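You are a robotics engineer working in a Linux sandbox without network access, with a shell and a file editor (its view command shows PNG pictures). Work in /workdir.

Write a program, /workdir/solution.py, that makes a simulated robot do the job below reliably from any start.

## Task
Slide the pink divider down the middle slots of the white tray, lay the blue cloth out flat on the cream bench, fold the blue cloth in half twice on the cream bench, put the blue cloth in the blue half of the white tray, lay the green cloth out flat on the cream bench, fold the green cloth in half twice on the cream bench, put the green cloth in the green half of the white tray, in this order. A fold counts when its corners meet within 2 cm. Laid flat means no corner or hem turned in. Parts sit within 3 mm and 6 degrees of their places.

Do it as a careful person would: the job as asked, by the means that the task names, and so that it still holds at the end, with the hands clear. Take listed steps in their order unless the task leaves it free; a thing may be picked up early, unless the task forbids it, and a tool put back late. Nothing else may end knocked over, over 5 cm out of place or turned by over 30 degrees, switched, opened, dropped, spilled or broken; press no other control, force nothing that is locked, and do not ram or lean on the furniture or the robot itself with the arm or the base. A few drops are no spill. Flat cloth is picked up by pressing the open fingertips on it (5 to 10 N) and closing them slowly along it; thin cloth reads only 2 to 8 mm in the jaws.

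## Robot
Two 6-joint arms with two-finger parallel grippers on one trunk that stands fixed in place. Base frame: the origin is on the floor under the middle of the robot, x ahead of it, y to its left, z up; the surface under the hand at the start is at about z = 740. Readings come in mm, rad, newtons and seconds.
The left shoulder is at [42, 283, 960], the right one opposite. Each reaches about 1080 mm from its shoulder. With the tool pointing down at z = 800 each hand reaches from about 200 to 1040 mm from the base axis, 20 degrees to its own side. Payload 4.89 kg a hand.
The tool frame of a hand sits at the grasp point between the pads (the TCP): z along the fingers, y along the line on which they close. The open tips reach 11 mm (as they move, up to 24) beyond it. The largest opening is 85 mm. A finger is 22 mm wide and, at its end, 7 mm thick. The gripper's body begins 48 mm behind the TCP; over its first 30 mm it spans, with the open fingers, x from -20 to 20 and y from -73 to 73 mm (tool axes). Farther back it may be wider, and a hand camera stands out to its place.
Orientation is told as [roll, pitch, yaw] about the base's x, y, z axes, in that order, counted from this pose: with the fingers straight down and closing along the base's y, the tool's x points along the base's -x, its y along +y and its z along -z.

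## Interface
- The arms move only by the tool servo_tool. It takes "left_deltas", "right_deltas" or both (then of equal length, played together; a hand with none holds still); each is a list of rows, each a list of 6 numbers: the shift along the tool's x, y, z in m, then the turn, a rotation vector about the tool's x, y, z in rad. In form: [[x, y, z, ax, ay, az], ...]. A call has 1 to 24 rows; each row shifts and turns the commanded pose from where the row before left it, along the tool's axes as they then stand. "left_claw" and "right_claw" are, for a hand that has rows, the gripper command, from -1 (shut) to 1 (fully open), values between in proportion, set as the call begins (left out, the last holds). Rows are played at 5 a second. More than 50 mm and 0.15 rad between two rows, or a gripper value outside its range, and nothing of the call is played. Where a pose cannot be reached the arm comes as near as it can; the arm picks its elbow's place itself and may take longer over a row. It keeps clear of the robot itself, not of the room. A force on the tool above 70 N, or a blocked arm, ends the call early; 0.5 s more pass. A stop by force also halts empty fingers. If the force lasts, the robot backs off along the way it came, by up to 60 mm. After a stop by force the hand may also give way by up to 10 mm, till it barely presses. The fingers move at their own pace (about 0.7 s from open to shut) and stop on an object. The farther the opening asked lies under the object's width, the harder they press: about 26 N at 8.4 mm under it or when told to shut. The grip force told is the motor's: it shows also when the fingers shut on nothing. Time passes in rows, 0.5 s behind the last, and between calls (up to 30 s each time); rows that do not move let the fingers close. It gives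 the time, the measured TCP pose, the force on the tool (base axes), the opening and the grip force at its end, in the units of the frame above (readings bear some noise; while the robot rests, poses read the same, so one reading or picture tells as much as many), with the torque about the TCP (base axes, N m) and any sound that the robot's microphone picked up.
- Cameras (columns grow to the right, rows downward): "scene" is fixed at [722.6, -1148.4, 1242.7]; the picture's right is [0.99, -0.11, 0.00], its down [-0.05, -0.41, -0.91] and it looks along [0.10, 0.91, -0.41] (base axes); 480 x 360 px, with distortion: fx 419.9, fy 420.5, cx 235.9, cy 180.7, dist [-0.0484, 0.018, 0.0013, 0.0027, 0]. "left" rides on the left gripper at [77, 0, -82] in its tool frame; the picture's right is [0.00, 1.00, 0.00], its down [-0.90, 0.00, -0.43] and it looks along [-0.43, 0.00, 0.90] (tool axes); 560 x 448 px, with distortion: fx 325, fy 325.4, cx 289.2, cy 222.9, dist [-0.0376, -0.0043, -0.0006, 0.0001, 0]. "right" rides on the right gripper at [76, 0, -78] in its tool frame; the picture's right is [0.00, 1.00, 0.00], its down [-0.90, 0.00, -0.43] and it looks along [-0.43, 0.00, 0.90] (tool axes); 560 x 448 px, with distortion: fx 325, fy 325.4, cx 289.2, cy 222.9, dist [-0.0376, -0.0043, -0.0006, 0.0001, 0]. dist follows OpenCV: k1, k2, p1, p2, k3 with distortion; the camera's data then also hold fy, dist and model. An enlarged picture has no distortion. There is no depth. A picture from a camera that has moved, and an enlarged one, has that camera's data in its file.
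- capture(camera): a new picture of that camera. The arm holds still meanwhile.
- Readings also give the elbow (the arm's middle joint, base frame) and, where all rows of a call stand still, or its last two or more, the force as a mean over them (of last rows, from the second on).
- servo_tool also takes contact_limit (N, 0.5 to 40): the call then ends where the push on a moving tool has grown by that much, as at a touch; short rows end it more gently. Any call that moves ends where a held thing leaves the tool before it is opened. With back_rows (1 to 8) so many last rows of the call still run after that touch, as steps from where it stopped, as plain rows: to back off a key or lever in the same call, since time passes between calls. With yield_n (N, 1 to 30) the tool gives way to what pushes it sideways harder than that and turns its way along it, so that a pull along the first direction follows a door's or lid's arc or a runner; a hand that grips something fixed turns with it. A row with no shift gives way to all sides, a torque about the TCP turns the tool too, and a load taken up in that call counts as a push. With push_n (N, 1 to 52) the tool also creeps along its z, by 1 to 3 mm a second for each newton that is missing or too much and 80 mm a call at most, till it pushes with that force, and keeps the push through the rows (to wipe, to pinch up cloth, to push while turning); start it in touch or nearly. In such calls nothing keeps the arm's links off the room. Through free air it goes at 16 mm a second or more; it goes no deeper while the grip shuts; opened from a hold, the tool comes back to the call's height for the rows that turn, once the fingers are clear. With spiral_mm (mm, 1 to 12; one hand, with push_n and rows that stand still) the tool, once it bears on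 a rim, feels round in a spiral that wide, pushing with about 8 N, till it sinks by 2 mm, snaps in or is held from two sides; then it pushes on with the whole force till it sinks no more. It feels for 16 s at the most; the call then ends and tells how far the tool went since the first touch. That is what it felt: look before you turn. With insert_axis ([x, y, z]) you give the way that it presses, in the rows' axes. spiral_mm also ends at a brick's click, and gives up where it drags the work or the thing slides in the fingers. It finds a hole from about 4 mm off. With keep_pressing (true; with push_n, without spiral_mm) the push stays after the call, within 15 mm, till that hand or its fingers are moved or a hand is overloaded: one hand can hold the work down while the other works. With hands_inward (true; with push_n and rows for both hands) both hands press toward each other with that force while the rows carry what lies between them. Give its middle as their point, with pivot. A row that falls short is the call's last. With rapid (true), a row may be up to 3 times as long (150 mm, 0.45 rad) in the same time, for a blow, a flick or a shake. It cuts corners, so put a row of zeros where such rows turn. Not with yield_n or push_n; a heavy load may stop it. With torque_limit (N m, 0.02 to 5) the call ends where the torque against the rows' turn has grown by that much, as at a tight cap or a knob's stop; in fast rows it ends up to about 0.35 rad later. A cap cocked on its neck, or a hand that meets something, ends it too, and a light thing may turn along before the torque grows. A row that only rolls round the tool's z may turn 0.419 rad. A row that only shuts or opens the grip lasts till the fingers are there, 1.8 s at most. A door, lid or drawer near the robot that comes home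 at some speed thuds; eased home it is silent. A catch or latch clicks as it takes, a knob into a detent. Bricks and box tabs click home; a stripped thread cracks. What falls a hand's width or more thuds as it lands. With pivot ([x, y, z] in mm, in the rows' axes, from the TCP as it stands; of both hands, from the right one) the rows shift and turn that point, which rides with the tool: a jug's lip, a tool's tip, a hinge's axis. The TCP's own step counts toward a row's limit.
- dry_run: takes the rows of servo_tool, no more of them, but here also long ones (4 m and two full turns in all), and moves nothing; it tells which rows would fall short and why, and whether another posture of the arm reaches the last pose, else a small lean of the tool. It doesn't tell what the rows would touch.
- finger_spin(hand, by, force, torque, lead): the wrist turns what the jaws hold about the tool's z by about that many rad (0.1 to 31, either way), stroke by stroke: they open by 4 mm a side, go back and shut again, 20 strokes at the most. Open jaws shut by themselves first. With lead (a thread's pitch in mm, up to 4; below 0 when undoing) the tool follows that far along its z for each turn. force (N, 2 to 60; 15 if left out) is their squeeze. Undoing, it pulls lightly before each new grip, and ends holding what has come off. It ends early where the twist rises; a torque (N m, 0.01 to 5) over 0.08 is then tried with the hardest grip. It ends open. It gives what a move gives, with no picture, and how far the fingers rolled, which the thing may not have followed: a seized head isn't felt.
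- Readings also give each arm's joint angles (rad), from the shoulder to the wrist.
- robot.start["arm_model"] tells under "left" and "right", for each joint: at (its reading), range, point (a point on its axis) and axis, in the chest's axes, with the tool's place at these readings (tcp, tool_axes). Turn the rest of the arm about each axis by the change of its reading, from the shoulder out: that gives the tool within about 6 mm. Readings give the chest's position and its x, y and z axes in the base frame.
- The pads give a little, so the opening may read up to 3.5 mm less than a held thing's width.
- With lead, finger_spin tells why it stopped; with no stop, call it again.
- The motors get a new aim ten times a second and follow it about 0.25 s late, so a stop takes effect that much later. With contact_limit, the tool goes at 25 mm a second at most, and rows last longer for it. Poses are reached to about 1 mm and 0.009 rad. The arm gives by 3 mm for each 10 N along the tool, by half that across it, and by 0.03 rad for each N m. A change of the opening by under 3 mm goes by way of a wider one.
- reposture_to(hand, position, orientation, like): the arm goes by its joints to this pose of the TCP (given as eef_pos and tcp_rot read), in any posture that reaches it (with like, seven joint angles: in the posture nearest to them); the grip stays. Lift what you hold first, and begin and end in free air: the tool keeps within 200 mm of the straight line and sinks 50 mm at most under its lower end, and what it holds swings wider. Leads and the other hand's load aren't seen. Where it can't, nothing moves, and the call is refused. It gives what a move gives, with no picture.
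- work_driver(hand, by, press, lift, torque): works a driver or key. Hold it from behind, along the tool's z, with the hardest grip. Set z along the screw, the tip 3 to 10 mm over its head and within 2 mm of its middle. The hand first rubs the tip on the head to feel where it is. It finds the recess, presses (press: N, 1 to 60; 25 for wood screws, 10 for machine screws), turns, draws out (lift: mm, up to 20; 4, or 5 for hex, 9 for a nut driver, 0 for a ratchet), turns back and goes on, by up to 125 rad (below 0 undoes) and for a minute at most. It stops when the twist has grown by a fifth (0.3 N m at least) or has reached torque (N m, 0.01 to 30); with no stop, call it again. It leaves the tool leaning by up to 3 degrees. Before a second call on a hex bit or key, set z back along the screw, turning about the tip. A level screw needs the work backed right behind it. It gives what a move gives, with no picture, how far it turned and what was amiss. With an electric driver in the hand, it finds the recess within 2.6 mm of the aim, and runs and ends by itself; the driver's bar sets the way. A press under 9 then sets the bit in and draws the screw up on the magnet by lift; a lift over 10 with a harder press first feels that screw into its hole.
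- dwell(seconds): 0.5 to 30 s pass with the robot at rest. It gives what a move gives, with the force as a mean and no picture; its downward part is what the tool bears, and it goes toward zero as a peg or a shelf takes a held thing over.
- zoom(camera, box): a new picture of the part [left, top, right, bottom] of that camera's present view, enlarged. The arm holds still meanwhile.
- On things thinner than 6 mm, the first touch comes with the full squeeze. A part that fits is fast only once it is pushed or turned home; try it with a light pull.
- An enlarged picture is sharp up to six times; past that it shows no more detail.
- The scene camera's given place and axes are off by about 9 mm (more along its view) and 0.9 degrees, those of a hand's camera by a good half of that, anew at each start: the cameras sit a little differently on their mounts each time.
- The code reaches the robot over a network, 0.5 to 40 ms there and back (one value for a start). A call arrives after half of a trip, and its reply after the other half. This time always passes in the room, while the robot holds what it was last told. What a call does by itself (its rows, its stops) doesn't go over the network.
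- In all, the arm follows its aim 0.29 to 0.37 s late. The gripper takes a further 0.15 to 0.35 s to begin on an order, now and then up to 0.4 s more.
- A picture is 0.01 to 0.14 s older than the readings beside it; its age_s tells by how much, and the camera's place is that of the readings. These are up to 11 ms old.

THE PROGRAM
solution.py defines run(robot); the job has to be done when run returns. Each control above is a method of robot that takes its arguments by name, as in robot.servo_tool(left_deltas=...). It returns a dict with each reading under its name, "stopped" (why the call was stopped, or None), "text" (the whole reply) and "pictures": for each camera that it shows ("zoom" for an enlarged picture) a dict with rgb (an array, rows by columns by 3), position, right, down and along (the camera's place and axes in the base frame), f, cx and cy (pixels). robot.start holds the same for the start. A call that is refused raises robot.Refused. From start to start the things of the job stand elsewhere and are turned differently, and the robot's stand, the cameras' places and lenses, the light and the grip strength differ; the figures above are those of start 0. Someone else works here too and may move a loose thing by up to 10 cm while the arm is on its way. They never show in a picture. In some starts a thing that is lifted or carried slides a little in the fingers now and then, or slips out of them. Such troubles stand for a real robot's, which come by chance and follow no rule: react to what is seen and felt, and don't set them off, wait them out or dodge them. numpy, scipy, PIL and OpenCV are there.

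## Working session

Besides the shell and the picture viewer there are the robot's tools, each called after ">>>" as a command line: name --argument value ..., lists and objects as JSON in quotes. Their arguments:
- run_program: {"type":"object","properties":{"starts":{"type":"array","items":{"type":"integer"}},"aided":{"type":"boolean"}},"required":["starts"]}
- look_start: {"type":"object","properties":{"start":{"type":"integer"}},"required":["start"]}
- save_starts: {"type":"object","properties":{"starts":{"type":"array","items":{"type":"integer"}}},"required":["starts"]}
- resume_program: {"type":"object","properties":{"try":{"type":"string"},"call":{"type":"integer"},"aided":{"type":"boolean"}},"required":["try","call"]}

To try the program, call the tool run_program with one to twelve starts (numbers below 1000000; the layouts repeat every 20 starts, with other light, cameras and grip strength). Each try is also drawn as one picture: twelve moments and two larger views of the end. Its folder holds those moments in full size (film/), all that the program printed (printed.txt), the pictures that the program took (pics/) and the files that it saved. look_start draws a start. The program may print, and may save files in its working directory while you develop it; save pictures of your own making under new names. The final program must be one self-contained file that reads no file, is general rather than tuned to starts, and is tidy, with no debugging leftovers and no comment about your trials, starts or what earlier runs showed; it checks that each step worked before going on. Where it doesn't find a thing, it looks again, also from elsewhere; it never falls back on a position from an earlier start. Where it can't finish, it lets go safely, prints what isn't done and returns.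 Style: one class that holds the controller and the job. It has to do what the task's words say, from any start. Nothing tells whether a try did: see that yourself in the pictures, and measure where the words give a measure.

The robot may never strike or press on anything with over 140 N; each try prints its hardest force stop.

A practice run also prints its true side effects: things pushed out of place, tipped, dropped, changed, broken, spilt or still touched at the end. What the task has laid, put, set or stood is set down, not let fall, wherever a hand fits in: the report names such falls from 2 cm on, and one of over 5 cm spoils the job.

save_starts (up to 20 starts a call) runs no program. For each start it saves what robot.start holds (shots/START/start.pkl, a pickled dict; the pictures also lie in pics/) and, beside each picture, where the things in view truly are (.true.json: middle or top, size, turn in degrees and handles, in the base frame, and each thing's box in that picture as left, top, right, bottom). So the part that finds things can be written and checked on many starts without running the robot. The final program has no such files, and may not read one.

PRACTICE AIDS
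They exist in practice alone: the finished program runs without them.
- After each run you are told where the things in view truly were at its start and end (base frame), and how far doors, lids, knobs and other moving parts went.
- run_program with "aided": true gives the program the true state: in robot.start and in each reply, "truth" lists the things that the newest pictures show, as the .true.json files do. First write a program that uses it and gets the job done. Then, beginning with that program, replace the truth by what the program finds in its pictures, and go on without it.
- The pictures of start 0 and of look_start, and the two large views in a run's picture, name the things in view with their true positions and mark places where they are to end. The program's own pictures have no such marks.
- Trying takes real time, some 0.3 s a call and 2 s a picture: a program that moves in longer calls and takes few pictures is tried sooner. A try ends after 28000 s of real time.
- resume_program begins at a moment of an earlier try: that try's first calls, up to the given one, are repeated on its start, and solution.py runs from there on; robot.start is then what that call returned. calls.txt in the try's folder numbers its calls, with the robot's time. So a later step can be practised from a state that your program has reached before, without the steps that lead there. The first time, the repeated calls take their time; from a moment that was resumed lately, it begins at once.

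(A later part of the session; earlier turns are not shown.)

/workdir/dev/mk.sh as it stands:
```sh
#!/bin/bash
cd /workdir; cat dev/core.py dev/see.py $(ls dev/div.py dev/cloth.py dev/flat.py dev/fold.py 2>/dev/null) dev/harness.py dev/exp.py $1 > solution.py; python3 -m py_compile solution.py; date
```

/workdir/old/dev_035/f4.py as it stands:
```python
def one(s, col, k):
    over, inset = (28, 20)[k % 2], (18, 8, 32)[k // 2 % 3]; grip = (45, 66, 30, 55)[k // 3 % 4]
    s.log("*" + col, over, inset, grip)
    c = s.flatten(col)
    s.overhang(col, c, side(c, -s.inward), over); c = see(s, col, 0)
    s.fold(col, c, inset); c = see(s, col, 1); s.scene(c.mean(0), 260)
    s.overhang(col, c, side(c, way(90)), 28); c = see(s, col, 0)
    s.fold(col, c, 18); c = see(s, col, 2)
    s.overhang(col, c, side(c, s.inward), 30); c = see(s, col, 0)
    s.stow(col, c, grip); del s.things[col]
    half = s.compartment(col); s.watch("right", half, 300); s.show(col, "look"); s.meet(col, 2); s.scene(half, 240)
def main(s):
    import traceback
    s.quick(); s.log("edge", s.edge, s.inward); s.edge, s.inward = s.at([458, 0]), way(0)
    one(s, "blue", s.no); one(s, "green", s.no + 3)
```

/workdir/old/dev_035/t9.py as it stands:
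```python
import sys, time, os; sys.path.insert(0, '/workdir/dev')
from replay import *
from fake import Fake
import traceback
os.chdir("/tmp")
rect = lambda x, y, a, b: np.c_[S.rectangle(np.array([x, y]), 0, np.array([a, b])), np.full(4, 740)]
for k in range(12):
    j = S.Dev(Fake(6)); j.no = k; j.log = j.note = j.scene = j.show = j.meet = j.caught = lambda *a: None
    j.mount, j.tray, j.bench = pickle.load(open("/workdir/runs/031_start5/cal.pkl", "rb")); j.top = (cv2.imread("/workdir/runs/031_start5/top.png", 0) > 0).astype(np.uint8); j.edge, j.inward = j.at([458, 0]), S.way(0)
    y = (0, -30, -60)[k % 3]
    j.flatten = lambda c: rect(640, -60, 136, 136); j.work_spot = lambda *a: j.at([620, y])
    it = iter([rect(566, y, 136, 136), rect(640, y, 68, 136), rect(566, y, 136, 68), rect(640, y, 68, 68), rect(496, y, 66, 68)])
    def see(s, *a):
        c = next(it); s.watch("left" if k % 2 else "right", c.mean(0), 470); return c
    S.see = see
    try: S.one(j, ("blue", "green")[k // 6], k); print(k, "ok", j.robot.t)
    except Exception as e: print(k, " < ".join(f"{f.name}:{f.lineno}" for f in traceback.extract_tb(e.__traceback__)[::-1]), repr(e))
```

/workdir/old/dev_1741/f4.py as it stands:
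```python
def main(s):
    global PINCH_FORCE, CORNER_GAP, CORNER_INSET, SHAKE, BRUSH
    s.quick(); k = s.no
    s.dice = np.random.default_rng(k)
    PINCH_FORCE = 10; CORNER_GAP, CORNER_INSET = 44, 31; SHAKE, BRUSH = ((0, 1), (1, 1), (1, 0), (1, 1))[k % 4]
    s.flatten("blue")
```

```bash
cd /workdir && cat dev/cloth.py dev/flat.py dev/fold.py
```

```text
    def pressing(self, grips, gap, height=0.0):
        return {hand: (self.at(point, touching(axes, gap) + height), axes) for hand, (point, axes) in grips.items()}

    def press(self, grips, gap, force):
        self.move(self.pressing(grips, gap, 14), jaws=dict.fromkeys(grips, gap), speed=120)
        self.move(self.pressing(grips, gap), contact_limit=force)
        self.set_jaws(dict.fromkeys(grips, gap), rest=2, push_n=force)

    def carry(self, stages, **options):
        if min(map(self.opening, stages[0])) < CLOTH_IN_JAWS:
            raise RuntimeError("the cloth is not in the fingers")
        if not self.play(stages, **options) or min(map(self.opening, stages[0])) < CLOTH_IN_JAWS:
            self.note("lost", stages[0])
            raise RuntimeError("the cloth slipped from the fingers")

    def hoisted(self, hand, point, height, axes):
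        """The pose this high above the point, or as much nearer to the arm's own side as it has to be."""
        points = np.linspace(self.at(point, height), self.at([580, 300 * SIDE[hand]], height), 40)
        return next((p for p in points if self.arm(hand, (p, axes))[0] > 20), points[-1]), axes

    def shake_out(self, colour, point):
        """Pinch the cloth here, let it hang from one hand so that it falls open, and draw it out along the bench."""
        tool = attitude(wrap(self.tray[3], 180))
        hand = max(HANDS, key=lambda h: (self.reaches(h, (point, tool)), SIDE[h] * point[1]))
        self.alone(self.pressing({hand: (point, tool)}, PINCH_GAP, 70), jaws={hand: PINCH_GAP})
        self.press({hand: (point, tool)}, PINCH_GAP, PINCH_FORCE)
        self.set_jaws({hand: 4.5}, rest=3, push_n=PINCH_FORCE)
        self.set_jaws({hand: 0}, rest=3)
        self.held[hand] = colour
        self.note("pinched", [hand]); self.log("*shake")
        onward, middle = way(90 * SIDE[hand]), self.work_spot(colour, 125, 270)
        self.carry([{hand: self.hoisted(hand, point, height, tool)} for height in (100, 395)], ease=True)
        self.carry([{hand: self.hoisted(hand, middle - 200 * onward, 395, tool)}], ease=True, rest=2)
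        self.carry([{hand: self.hoisted(hand, middle + run * onward, height, tool)} for run, height in ((-150, 310), (90, 60), (140, 15))], speed=180)
        self.let_go([hand])
        self.things[colour] = rectangle(middle, 0, HEM / 2)

    def pin(self, ring, outward, inset=12):
        """The grip and gap with which the fingertips press on the cloth as far as can be from its outward side."""
        depth = depths(footprint(ring) & self.top)
        cells = np.argwhere((depth > inset) & (depths(footprint(self.tray_ring()) == 0) > 50))
        if not len(cells):
            raise RuntimeError("too little of the cloth lies free on the bench")
        across = np.cross(UP, outward)[:2]
        choices = []
        for gap in (0, 30, 60):
            on_cloth = np.all([map_coordinates(depth, (cells + side * (gap / 2 + 3) * across).T, order=0) > inset for side in (1, -1)], 0)
            merit = 0.6 * gap - cells @ outward[:2] - 0.006 * ((cells - cells.mean(0)) @ across) ** 2 - 1e3 * ~on_cloth
            choices.append((merit.max(), gap, merit.argmax()))
        _, gap, best = max(choices)
        return self.at(cells[best] + MAP_ORIGIN), gap

    def sliding(self, point, yaw, pivot, path):
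        """The hand and its poses that press at this point and take the cloth's pivot through these places and turns."""
        marks = [np.r_[pivot, 0]] + [np.r_[place, turn] for place, turn in path]
        steps = np.vstack([np.linspace(a, b, 1 + int(abs(b[3] - a[3]) // 10), endpoint=False) for a, b in zip(marks, marks[1:])] + marks[-1:])
        choices = []
        for hand, flip in product(HANDS, (0, 180)):
            poses = [(step[:3] + spin(UP, step[3]) @ (point - pivot), attitude(yaw + flip + step[3])) for step in steps]
            margins, rolls = np.array([self.arm(hand, pose)[:2] for pose in poses]).T
            choices.append((min(margins.min() - 10, 165 - np.abs(np.unwrap(rolls, period=360)).max()), hand, poses))
        spare, hand, poses = max(choices, key=lambda choice: choice[0])
        if spare < 0:
            raise RuntimeError("the cloth cannot be slid there")
        return hand, poses

    def slide(self, colour, gap, hand, poses):
        """Press the fingertips on the cloth and take it through these poses, unless it has been moved meanwhile."""
        self.alone(self.pressing({hand: poses[0]}, gap, 105), jaws={hand: gap}, rest=1)
        if not self.unmoved(colour, hand):
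            return False
        self.press({hand: poses[0]}, gap, SLIDE_FORCE)
        sunk = self.tip(hand)[2] - self.bench
        self.move({hand: [(self.at(point, sunk), axes) for point, axes in poses[1:]]}, speed=SLIDE_SPEED, push_n=SLIDE_FORCE)
        self.note("slid", [hand])
        self.rise([hand], 70)
        return True

    def detour(self, colour, start, end):
        """The point to pass between these two so that the cloth keeps farthest from the other things."""
        def crowding(via):
            shifts = np.vstack([np.linspace(start, via, 12), np.linspace(via, end, 12)]) - start
            return (np.maximum(60 - read(room, self.things[colour][::10] + shifts[:, None]), 0) ** 2).sum()

        room = depths(self.obstacles(colour) == 0)
        step = ((end - start) @ self.inward) * self.inward
        return min([(start + end) / 2, start + step, end - step], key=crowding)

    def drape(self, colour, ring, outward):
        """Pin one side of the cloth, slide the rest over the bench's edge so that its folds drop open, and draw it back."""
        point, gap = self.pin(ring, outward)
        middle, spot = (ring.min(0) + ring.max(0)) / 2, self.work_spot(colour, 190, 190)
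        turn = wrap(heading(-self.inward) - heading(outward))
        pinned = spot + spin(UP, turn) @ (point - middle)
        depth = (pinned - self.edge) @ self.inward
        room, bar = depths(self.obstacles(colour) == 0), pinned + np.outer(np.linspace(-HEM, HEM, 15) / 2, np.cross(UP, self.inward))
        back = next((d for d in range(240, 310, 5) if read(room, bar + (d + 35 - depth) * self.inward).min() < 5), 310)
        self.log("drape", round(heading(outward)), "spot", spot[:2], "back", back)
        path = [(self.detour(colour, middle, spot), 0), (spot, 0)] + [(spot + (d - depth) * self.inward, turn) for d in (depth, 30, back)]
        if self.slide(colour, gap, *self.sliding(point, heading(outward), middle, path)):
            self.things[colour] = ring - ring.mean(0) + pinned + (back - depth - 0.45 * HEM) * self.inward

    def flat_corners(self, ring):
        """The corners of the cloth if it lies open and flat."""
        corners, misfit = self.quad(ring)
        sides = np.linalg.norm(corners - np.roll(corners, 1, 0), axis=1)
        diagonals = np.linalg.norm(corners[:2] - corners[2:], axis=1)
        self.log("quad", sides, diagonals, round(misfit, 1), round(np.sqrt(area(ring))))
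        return corners if misfit < 11 and np.ptp(sides) < 15 and np.ptp(diagonals) < 15 and area(ring) > 0.965 * HEM ** 2 else None

    def flatten(self, colour):
        """Hang one side of the cloth after another over the edge until it lies flat. Gives its corners."""
        sizes = []
        for _ in range(20):
            pic, ring = self.find_cloth(colour)
            self.show(colour, "look")
            flat = self.flat_corners(ring)
            if flat is not None:
                return flat
            sizes.append(area(ring) / HEM ** 2)
            if len(sizes) == 1:
                self.drape(colour, ring, self.hem_direction(pic, ring))
            elif len(sizes) > 8 or len(sizes) > 2 and sizes[-1] < min(0.62, sizes[-3] + 0.05):
                self.shake_out(colour, self.pin(ring, way(self.dice.uniform(0, 360)), 20)[0])
                sizes = []
            else:
                self.drape(colour, ring, way(wrap(cv2.minAreaRect(ring[:, :2].astype(np.float32))[2], 90, heading(self.inward) - 90)))
        raise RuntimeError(f"the {colour} cloth would not lie flat")

    def sides(self, colour, outward, size, slack):
        """Look at the cloth, which must be a neat rectangle this wide and deep. Gives its outward and its opposite corners."""
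        corners, misfit = self.quad(self.find_cloth(colour)[1])
        near, far = facing(corners, outward)
        lengths = np.linalg.norm([near[0] - near[1], far[0] - far[1], *(near - far)], axis=1)
        self.show(colour, "look"); self.log("quad", lengths, np.linalg.norm(corners[:2] - corners[2:], axis=1), round(misfit, 1), 0)
        if misfit > slack or np.abs(lengths - np.repeat(size, 2)).max() > slack + 4:
            raise RuntimeError(f"the {colour} cloth does not lie neatly")
        return near, far

    def overhang(self, colour, near, far, reach):
        """Slide the cloth until the side between its near corners stands this far out over the bench's edge."""
        line = np.cross(UP, self.inward)
        lengths = np.linalg.norm(near - far, axis=1)
        size = np.linalg.norm(far[0] - far[1]), lengths.mean()
        spot = self.work_spot(colour, 125, 165)
        place = spot + ((self.edge - spot) @ self.inward + size[1] / 2 - reach) * self.inward
        for attempt in range(5):
            middle, outward = (near + far).mean(0) / 2, unit((near - far).sum(0) + np.cross(UP, (near + far)[0] - (near + far)[1]))
            turn = wrap(heading(-self.inward) - heading(outward))
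            if attempt: self.log("*out", np.round((self.edge - near) @ self.inward - reach), round(turn))
            if np.abs((self.edge - near) @ self.inward - reach).max() < 5 + 2 * attempt and abs(turn) < 4 and abs((place - middle) @ line) < 25:
                return near, far
            path = [(spot, turn), (place, turn)] if abs(turn) > 45 else [(place, turn)]
            if self.slide(colour, 80, *self.sliding(middle, heading(outward) + 90 * (size[1] > 1.5 * size[0]), middle, path)):
                self.things[colour], outward = self.things[colour] - middle + place, -self.inward
            near, far = self.sides(colour, outward, size, 22)
            near = far + [length * unit(a - b) for length, a, b in zip(lengths, near, far)]
        raise RuntimeError(f"the {colour} cloth would not lie at the bench's edge")

    def scooping(self, grips, out, height, gap):
        """The poses that hold the tips of the lower fingers this far out from the bench's edge and above it."""
        return {hand: (self.at(point, height) - out * self.inward + axes @ [0, np.sign(axes[2, 1]) * gap / 2, shortening(gap)], axes)
                for hand, (point, axes) in grips.items()}

    def clamp(self, colour, grips):
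        """Bring the lower fingers under the overhanging hem, raise it, and shut the jaws on it."""
        self.alone(self.scooping(grips, 22, 30, OPEN), jaws=dict.fromkeys(grips, OPEN), rest=1)
        if not self.unmoved(colour, next(iter(grips))):
            raise RuntimeError(f"the {colour} cloth has been moved")
        self.play([self.scooping(grips, 22, -42, OPEN)])
        for out, height, gap in ((2, -42, OPEN), (2, 0, OPEN), (2, 4, 55), (-1, 7, 25), (-7, 12, 0)):
            self.play([self.scooping(grips, out, height, gap)], speed=70, jaws=dict.fromkeys(grips, gap), rest=1)
        self.note("pinched", grips)
        self.held.update(dict.fromkeys(grips, colour))

    def fold(self, colour, near, far, reach, inset, spread):
        """Take the near corners at the bench's edge and lay them on the far ones. Gives the crease's ends and those corners."""
        def tool(hand, lean):
            return leaned(leaned(attitude(heading(-SIDE[hand] * line)), SIDE[hand] * line, SPLAY), self.inward, lean)

        def stage(part, height, lean):
            return {hand: (self.at(point, height), tool(hand, lean)) for hand, point in zip(HANDS, starts + part * (ends - starts))}

        line = np.cross(UP, self.inward)
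        near, far = self.overhang(colour, near, far, reach)
        width, together = np.linalg.norm(far[0] - far[1]), np.outer([1, -1], unit(far[1] - far[0]))
        rims = np.array([crossing((b, a - b), (self.edge, line)) for a, b in zip(near, far)])
        inset = min(inset, min(width, np.linalg.norm(rims[0] - rims[1])) / 2 - 47)
        starts = rims + inset * together
        ends = far + (inset - spread) * together + [(HEM - 2 - np.linalg.norm(a - b)) * unit(a - b) for a, b in zip(rims, far)]
        self.clamp(colour, stage(0, 0, -SCOOP_TILT))
        self.carry([stage(0.2, 62, -25), stage(0.42, 108, -5), stage(0.55, 110, 5)], speed=100)
        self.caught(colour)
        self.carry([stage(0.8, 56, 30), stage(0.96, 20, FOLD_LEAN), stage(1, 14, FOLD_LEAN)], speed=100)
        self.note("laid"); self.show(colour)
        self.let_go(HANDS, 20, 32)
        try: return self.sides(colour, -self.inward, (width, HEM / 2 - 1), 11)
        finally: self.meet(colour, 1 if width > 200 else 2)

    def stow(self, colour, near, far, reach, inset, roll, tilt):
        """Take the folded cloth by its open end, close to its four corners, and lay it in its half of the tray."""
        def stage(run, height, lean, roll=0):
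            return {hand: (self.compartment(colour) + aside + run * onward + height * UP, leaned(attitude(heading(onward) - 90, roll), onward, lean))}

        hand, line = self.tray_hand(), np.cross(UP, self.inward)
        near, far = self.overhang(colour, near, far, reach)
        self.find_tray(hand)
        left, right = (crossing((b, a - b), (self.edge, line)) for a, b in zip(near, far))
        point, tool = right + inset * line, attitude(heading(line))
        onward = way(wrap(self.tray[3] + 90, 180, 90))
        aside = ((point - (left + right) / 2) @ line) * np.cross(onward, UP)
        end = HEM / 4 - 9 - reach
        self.clamp(colour, {hand: (point, leaned(tool, self.inward, -SCOOP_TILT))})
        self.carry([{hand: (self.at(point + run * self.inward, height), leaned(attitude(heading(line), r), self.inward, -lean))} for run, height, lean, r in ((10, 70, min(42, max(30, tilt)), roll / 2), (70, 170, tilt, roll))], speed=100)
        self.carry([stage(end - 95, 175, tilt, roll)], speed=130, ease=True, rest=2)
        self.meet(colour, 2); self.scene(self.tip(hand) - 60 * UP, 220)
        self.log("refit", self.fit_tray([self.look(hand)], self.tray), self.dbg, self.tray[:4])
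        self.carry([stage(end - 95, 130, min(tilt, 45), roll), stage(end - 85, 108, min(max(8, tilt), 45), 0.8 * roll), stage(end - 46, 55, min(max(STOW_LEAN, tilt), 40), 0.3 * roll), stage(end - 11, 22, STOW_LEAN + 5 * (tilt > 0)), stage(end, 15, STOW_LEAN + 5 * (tilt > 0))], speed=80)
        self.let_go([hand], 20, 32)
        del self.things[colour]

    def inspect(self, colour):
        """Look at the cloth's half of the tray. Gives a map of the cloth, and whether it lies smoothly within the half."""
        self.find_tray(self.tray_hand())
        view = self.plan_view(self.watch(self.tray_hand(), self.compartment(colour), 330), TRAY_FLOOR)
        mask, middle = colour_mask(view, colour), self.square(colour, 45) > 0
        covered = mask[middle].mean() > 0.985
        spilt = mask > self.square(colour, 103)
        shade = cv2.GaussianBlur(np.log(view.sum(2, np.float32) + 10), (0, 0), 1.2)
        ridge = np.percentile(np.hypot(*np.gradient(shade))[middle], 99)
        self.show(colour, "look"); self.meet(colour, 2); self.log("*seen", round(mask[middle].mean(), 3), spilt.sum(), round(float(ridge), 3))
        return mask if covered else spilt, covered and ridge < 0.06 and not self.blobs(spilt, least=150)

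    def retrieve(self, colour):
        """Take the cloth back to the bench if any of it lies in or on the tray."""
        mask = self.inspect(colour)[0]
        if (mask & footprint(self.tray_ring())).sum() > 500:
            depth = depths(mask & self.top) * (depths(self.tray_walls() == 0) > 42)
            if not depth.any():
                raise RuntimeError(f"the {colour} cloth is caught on the tray's wall")
            self.shake_out(colour, self.at(np.unravel_index(depth.argmax(), MAP_SHAPE) + MAP_ORIGIN))

    def put_down(self):
        """Lower onto the bench whatever the hands still hold, and let go."""
        for hand in sorted(self.held, key=self.opening):
            if len(self.held) == 1 and self.opening(hand) > CLOTH_IN_JAWS and self.tip(hand)[2] > self.bench + 40:
                self.alone({hand: (self.work_spot(self.held[hand]) + 75 * UP, attitude(heading(-self.axes(hand)[:, 0])))}, speed=120)
                self.rise([hand], -65, contact_limit=4)
            self.let_go([hand])

    def put_away(self, colour):
        for attempt in range(5):
            try:
                if attempt:
                    self.retrieve(colour)
                v = self.variant(colour)
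                near, far = facing(self.flatten(colour), -self.inward)
                self.done.add(f"lay the {colour} cloth out flat")
                crease, hems = self.fold(colour, near, far, *v[0])
                crease, hems = self.fold(colour, *np.stack([hems, crease], 1), *v[1])
                self.done.add(f"fold the {colour} cloth twice")
                self.stow(colour, hems[::-1], crease[::-1], *v[2])
                if self.inspect(colour)[1]:
                    self.done.add(f"put the {colour} cloth in the tray")
                    self.scene(self.compartment(colour), 240)
                    return
                raise RuntimeError(f"the {colour} cloth does not lie neatly in the tray")
            except RuntimeError as trouble:
                print(f"Starting over: {trouble}.")
                self.trouble(trouble)
                self.done.discard(f"fold the {colour} cloth twice")
                self.put_down()
        raise RuntimeError(f"the {colour} cloth could not be put away")

    def run(self):
        try:
            self.calibrate()
            self.survey()
            self.keep()
            self.insert_divider()
            self.done.add(STEPS[0])
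            for colour in COLOURS:
                self.put_away(colour)
        except (RuntimeError, self.robot.Refused) as trouble:
            self.trouble(trouble)
            print(f"Stopped: {trouble}. Not done: {'; '.join(step for step in STEPS if step not in self.done)}.")
        with suppress(RuntimeError, self.robot.Refused):
            self.put_down()
            self.alone({})
```

```bash
cd /workdir && cat dev/harness.py dev/f4.py dev/brief.py dev/ed.py dev/plans.py dev/t9.py; python3 dev/t9.py 2>&1 | tail -32 | cut -c1-200
```

```text
import time, os, re, pickle
np.set_printoptions(precision=1, suppress=True, linewidth=220)
class Spy:
    def __init__(s, robot):
        s.r = robot; s.start = robot.start; s.Refused = robot.Refused; s.n = 0; s.t0 = time.time(); s.truth = {}; s.eat(robot.start)
        s.f = open("log.txt", "w"); s.rec = open("rec.pkl", "wb")
    def eat(s, r):
        for t in r.get("truth") or []: s.truth[t["name"]] = t
        if "time_s" in r: s.t = r["time_s"]
    def __getattr__(s, name):
        def call(**kw):
            r = getattr(s.r, name)(**kw); s.n += 1; s.eat(r)
            pickle.dump((s.n, name, kw, {k: v for k, v in r.items() if k != "pictures"}, {c: dict(p, rgb=None) for c, p in r.get("pictures", {}).items()}), s.rec); s.rec.flush()
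            return r
        return call
class Dev(Job):
    def __init__(s, robot):
        super().__init__(Spy(robot))
        m = re.search(r"start(\d+)", os.getcwd()); s.no = int(m.group(1)) if m else 0
        s.sc = robot.start.get("pictures", {}).get("scene")
    def log(s, *a):
        print(f"[{s.robot.n} {s.robot.t:.0f}s w{time.time()-s.robot.t0:.0f}]", *a, file=s.robot.f, flush=True)
    def note(s, tag="", hands=HANDS):
        r = s.state
        s.log(tag, *[f"{h[0]}:{s.tip(h)} F{np.array(r.get(h+'_mean force', r[h+'_ft_force']))} w{r[h+'_gripper_width']} g{r[h+'_grip_force']}" for h in hands], (r["stopped"] or "")[:90])
    def own(s, colour):
        t = s.robot.truth.get(colour + " cloth")
        return None if t is None else np.array(t["own_corners"])
    def show(s, colour, tag=""):
        t = s.robot.truth.get(colour + " cloth")
        if t:
            c = s.own(colour); s.log("  TRUE", tag, c.astype(int).tolist(), t["lies_open"], t["top_z"], np.linalg.norm(c - np.roll(c, -1, 0), axis=1))
    def true_corner(s, colour, p):
        c = s.own(colour)
        if c is None: return ""
        d = np.linalg.norm(c[:, :2] - p[:2], axis=1); return f"c{d.argmin()}:{d.min():.0f}"
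    def meet(s, colour, n):
        c = s.own(colour)
        if c is None: return
        D = np.linalg.norm(c[:, None] - c, axis=2)
        if n: s.log(f"*m{n}", np.round(min([D[0, 1], D[2, 3]], [D[0, 3], D[1, 2]], key=sum) if n == 1 else D.max()).astype(int))
    def caught(s, colour):
        c = s.own(colour)
        if c is None: return
        s.log("*in", *[np.round((min(c, key=lambda p: np.linalg.norm(p - s.tip(h))) - s.tip(h)) * [1, SIDE[h], 1]).astype(int) for h in HANDS])
    zooms = False
    def keep(s):
        pickle.dump((s.mount, s.tray, s.bench), open("cal.pkl", "wb")); cv2.imwrite("top.png", s.top * 255); s.log("edge", s.edge, s.inward)
    def trouble(s, e):
        import traceback
        s.log("TROUBLE", str(e), " < ".join(f"{f.name}:{f.lineno}" for f in traceback.extract_tb(e.__traceback__)[::-1]))
    def variant(s, colour):
        k = s.no + 2 * (colour == "green")
        v = (22, 22, 3), ((22, 17)[s.no // 4 % 2], 18, 1), [(26, 45, 0, 0), (26, 36, 25, 0), (26, 45, 0, 40), (34, 48, 0, 55)][k % 4]
        s.log("*" + colour, v[1][0], "V%d" % (k % 4)); return v
    def diag(s, tag, colour=None):
        c = s.own(colour or s.col)
        if c is not None: s.log("*" + tag, np.round(np.linalg.norm(c[:2] - c[2:], axis=1)).astype(int))
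    col = "blue"
    def resume(s, d):
        s.mount, s.tray, s.bench = pickle.load(open(f"/workdir/runs/{d}/cal.pkl", "rb")); s.top = (cv2.imread(f"/workdir/runs/{d}/top.png", 0) > 0).astype(np.uint8)
        s.edge, s.inward = s.at([454, 0]), way(0); s.top[:204] = 0
        s.k = int(re.search(r"/(\d+)_start", os.getcwd()).group(1))
    def quick(s):
        f = f"/workdir/cals/{s.no}.pkl"
        s.calibrate(); pickle.dump((s.mount, s.tray, s.bench), open("cal.pkl", "wb"))
        t = s.robot.truth["pink divider"]; s.things["stand"] = rectangle(np.array(t["centre"]), t["yaw"], np.array([89, 25]))
        s.survey(); cv2.imwrite("top.png", s.top * 255)
    def scene(s, p, size=400):
        if s.sc is None: s.sc = s.robot.capture(camera="scene")["pictures"]["scene"]
        c = s.sc
        d = np.array(p) - c["position"]; z = d @ c["along"]
        u, v = c["cx"] + c["f"] * (d @ c["right"]) / z, c["cy"] + c["f"] * (d @ c["down"]) / z
        r = c["f"] * size / 2 / z
        try: s.robot.zoom(camera="scene", box=[int(x) for x in (max(0, u - r * 1.25), max(0, v - r), min(480, u + r * 1.25), min(360, v + r))])
        except s.robot.Refused as e: s.log("zoom refused", e)
def run(robot):
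    import traceback
    s = Dev(robot)
    try: main(s)
    except Exception as e: s.log("CRASH", " < ".join(f"{f.name}:{f.lineno}" for f in traceback.extract_tb(e.__traceback__)[::-1]), repr(e))
def main(s):
    s.run()
import sys, glob, re
for d in sorted(glob.glob(f"/workdir/runs/{sys.argv[1]}_*"), key=lambda d: int(d.split("start")[1])):
    out = []
    for l in open(d + "/log.txt"):
        m = re.match(r"\[(\d+) (\d+)s w(\d+)\] (.*)", l.rstrip())
        if not m: continue
        n, t, w, l = m.groups()
        if l.startswith("pinched"): out.append("w" + "/".join(re.findall(r" w([0-9.]+)", l)))
        elif l.startswith("drape"): out.append("d")
        elif l.startswith(("TROUBLE", "CRASH")): out.append(f"#{n}!" + l[:130])
        elif l.startswith("*"): out.append(("\n  " if l.startswith(("*blue", "*green")) else "") + re.sub(r"\s+", " ", l[1:]).replace("[ ", "["))
    print(d.split("_")[-1], f"{t}s w{w}:", " ".join(out).replace("d d", "dd").replace("d d", "dd"))
import re
def edit(name, *pairs):
    p = f"/workdir/dev/{name}.py"; s = open(p).read()
    for a, b in zip(pairs[::2], pairs[1::2]):
        assert s.count(a) == 1, (s.count(a), a); s = s.replace(a, b)
    open(p, "w").write(s)
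def method(name, meth, text):
    p = f"/workdir/dev/{name}.py"; s = open(p).read()
    m = re.search(r"^    def %s\(.*?(?=^    def |\Z)" % meth, s, re.S | re.M); assert m, meth
    open(p, "w").write(s[:m.start()] + (text.strip("\n") + "\n\n" if text else "") + s[m.end():])
import sys, glob, re; sys.path.insert(0, '/workdir/dev')
from replay import *
from sheet import sheet
def crop(j, p, col, size=400, own=True):
    v = j.plan_view(p)[:, :, ::-1].copy(); t = p["truth"].get(col + " cloth")
    m = S.colour_mask(v[:, :, ::-1], col)
    if t:
        c = np.array(t["own_corners"])[:, :2]; mid = (np.array(t["corners"])[:, :2].min(0) + np.array(t["corners"])[:, :2].max(0)) / 2
        for i, q in enumerate(c): 
            u = tuple(np.round(q - S.MAP_ORIGIN)[::-1].astype(int).tolist()); cv2.circle(v, u, 2, (0, 0, 255), -1); cv2.putText(v, str(i), u, 0, 0.7 * size / 400, (0, 0, 255), 2 if size > 300 else 1)
    else:
        try: r = j.outline(p, col); mid = (r.min(0) + r.max(0))[:2] / 2
        except RuntimeError: mid = j.tray[:2] + (96 if col == "green" else -96) * S.way(j.tray[3])[:2]
    return cv2.getRectSubPix(v, (size, size), tuple((mid - S.MAP_ORIGIN)[::-1].tolist()))
if __name__ == "__main__":
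    ims = []
    for d in sorted(glob.glob(f"/workdir/runs/{sys.argv[1]}"), key=lambda d: int(d.split("start")[1])):
        j, pics = load(d); P = {p["n"]: p for p in pics}; col = "blue"
        for l in open(d + "/log.txt"):
            if "*green" in l: col = "green"
            m = re.match(r"\[(\d+) .*TRUE (%s)" % sys.argv[2], l)
            if m and int(m.group(1)) in P:
                im = crop(j, P[int(m.group(1))], col, int(sys.argv[5]) if len(sys.argv) > 5 else 400); im = cv2.resize(im, (400, 400), interpolation=cv2.INTER_CUBIC); cv2.putText(im, f"s{d.split('start')[1]} #{m.group(1)} {m.group(2)}", (3, 24), 0, 0.9, (0, 255, 255), 2); ims.append(im)
    w = int(sys.argv[4]); sheet(ims, "/workdir/view/s.png", int(sys.argv[3]), w, w)
import sys, time, os; sys.path.insert(0, '/workdir/dev')
from replay import *
from fake import Fake
import traceback, itertools
os.chdir("/tmp")
rect = lambda x, y, a, b: np.c_[S.rectangle(np.array([x, y]), 0.5, np.array([a, b])), np.full(4, 740)]
def job(k):
    j = S.Dev(Fake(6)); j.no = k; j.log = j.note = j.scene = j.show = j.meet = j.caught = lambda *a: None; j.dbg = 0
    j.mount, j.tray, j.bench = pickle.load(open("/workdir/runs/031_start5/cal.pkl", "rb")); j.top = (cv2.imread("/workdir/runs/031_start5/top.png", 0) > 0).astype(np.uint8); j.edge, j.inward = j.at([452, 0]), S.way(0)
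    j.fit_tray = j.unmoved = lambda *a: True; j.spot_tray = lambda p: None
    def trouble(e): raise ValueError(" < ".join(f"{f.name}:{f.lineno}" for f in traceback.extract_tb(e.__traceback__)[::-1]) + str(e))
    j.trouble = trouble
    return j
if __name__ == "__main__":
  for k in range(24):
    j = job(k); y = (0, -30, 30)[k % 3]; w = (68, 62)[k // 12]; col = ("blue", "green")[k // 4 % 2]
    j.work_spot = lambda *a: j.at([590, y]); j.inspect = lambda c: (0, True)
    v = j.variant(col); j.flatten = lambda c: j.find_cloth(c)[1]
    it = iter([rect(640, -60, 136, 136), rect(588 - v[0][0], y, 136, 136), rect(640, y, w, 136), rect(588 - v[1][0], y, 136, w), rect(640, y, 68, w), rect(520 - v[2][0], y, 68, w)])
    def find(col):
        c = next(it); j.watch("left" if k % 5 > 2 else "right", c.mean(0), 470); j.things[col] = c; return None, c
    j.find_cloth = find; j.quad = lambda r: (r, 3)
    try: j.put_away(col); print(k, "ok", round(j.robot.t), end="; ")
    except ValueError as e: print(k, y, w, col, v, e)
  for k, (x, y, a) in enumerate(itertools.product((520, 700, 860), (-350, -100, 50), (10, 80, 130))):
    j = job(k); j.robot.thick = 49; j.watch("right", (x, y), 270, S.wrap(a + 90, 180, 20))
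    try: j.raise_divider(j.at([x, y], 4), S.spin(S.UP, a) @ S.spin([1, 0, 0], 90)); print(k, "ok", round(j.robot.t), end="; ")
    except RuntimeError as e: print(x, y, a, " < ".join(f"{f.name}:{f.lineno}" for f in traceback.extract_tb(e.__traceback__)[::-1]), e)
0 ok 105; 1 ok 105; 2 ok 108; 3 ok 109; 4 ok 108; 5 ok 109; 6 ok 106; 7 ok 106; 8 ok 108; 9 ok 110; 10 ok 105; 11 ok 108; 12 ok 105; 13 ok 108; 14 ok 109; 15 ok 106; 16 ok 105; 17 ok 108; 18 ok 109; 1
```

```bash
cd /workdir && python3 dev/t9.py 2>&1 | sed 's/[0-9]* ok [0-9]*; /./g' | cut -c1-300; dev/mk.sh dev/f4.py
```

```text
...................................................
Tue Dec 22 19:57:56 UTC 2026
```

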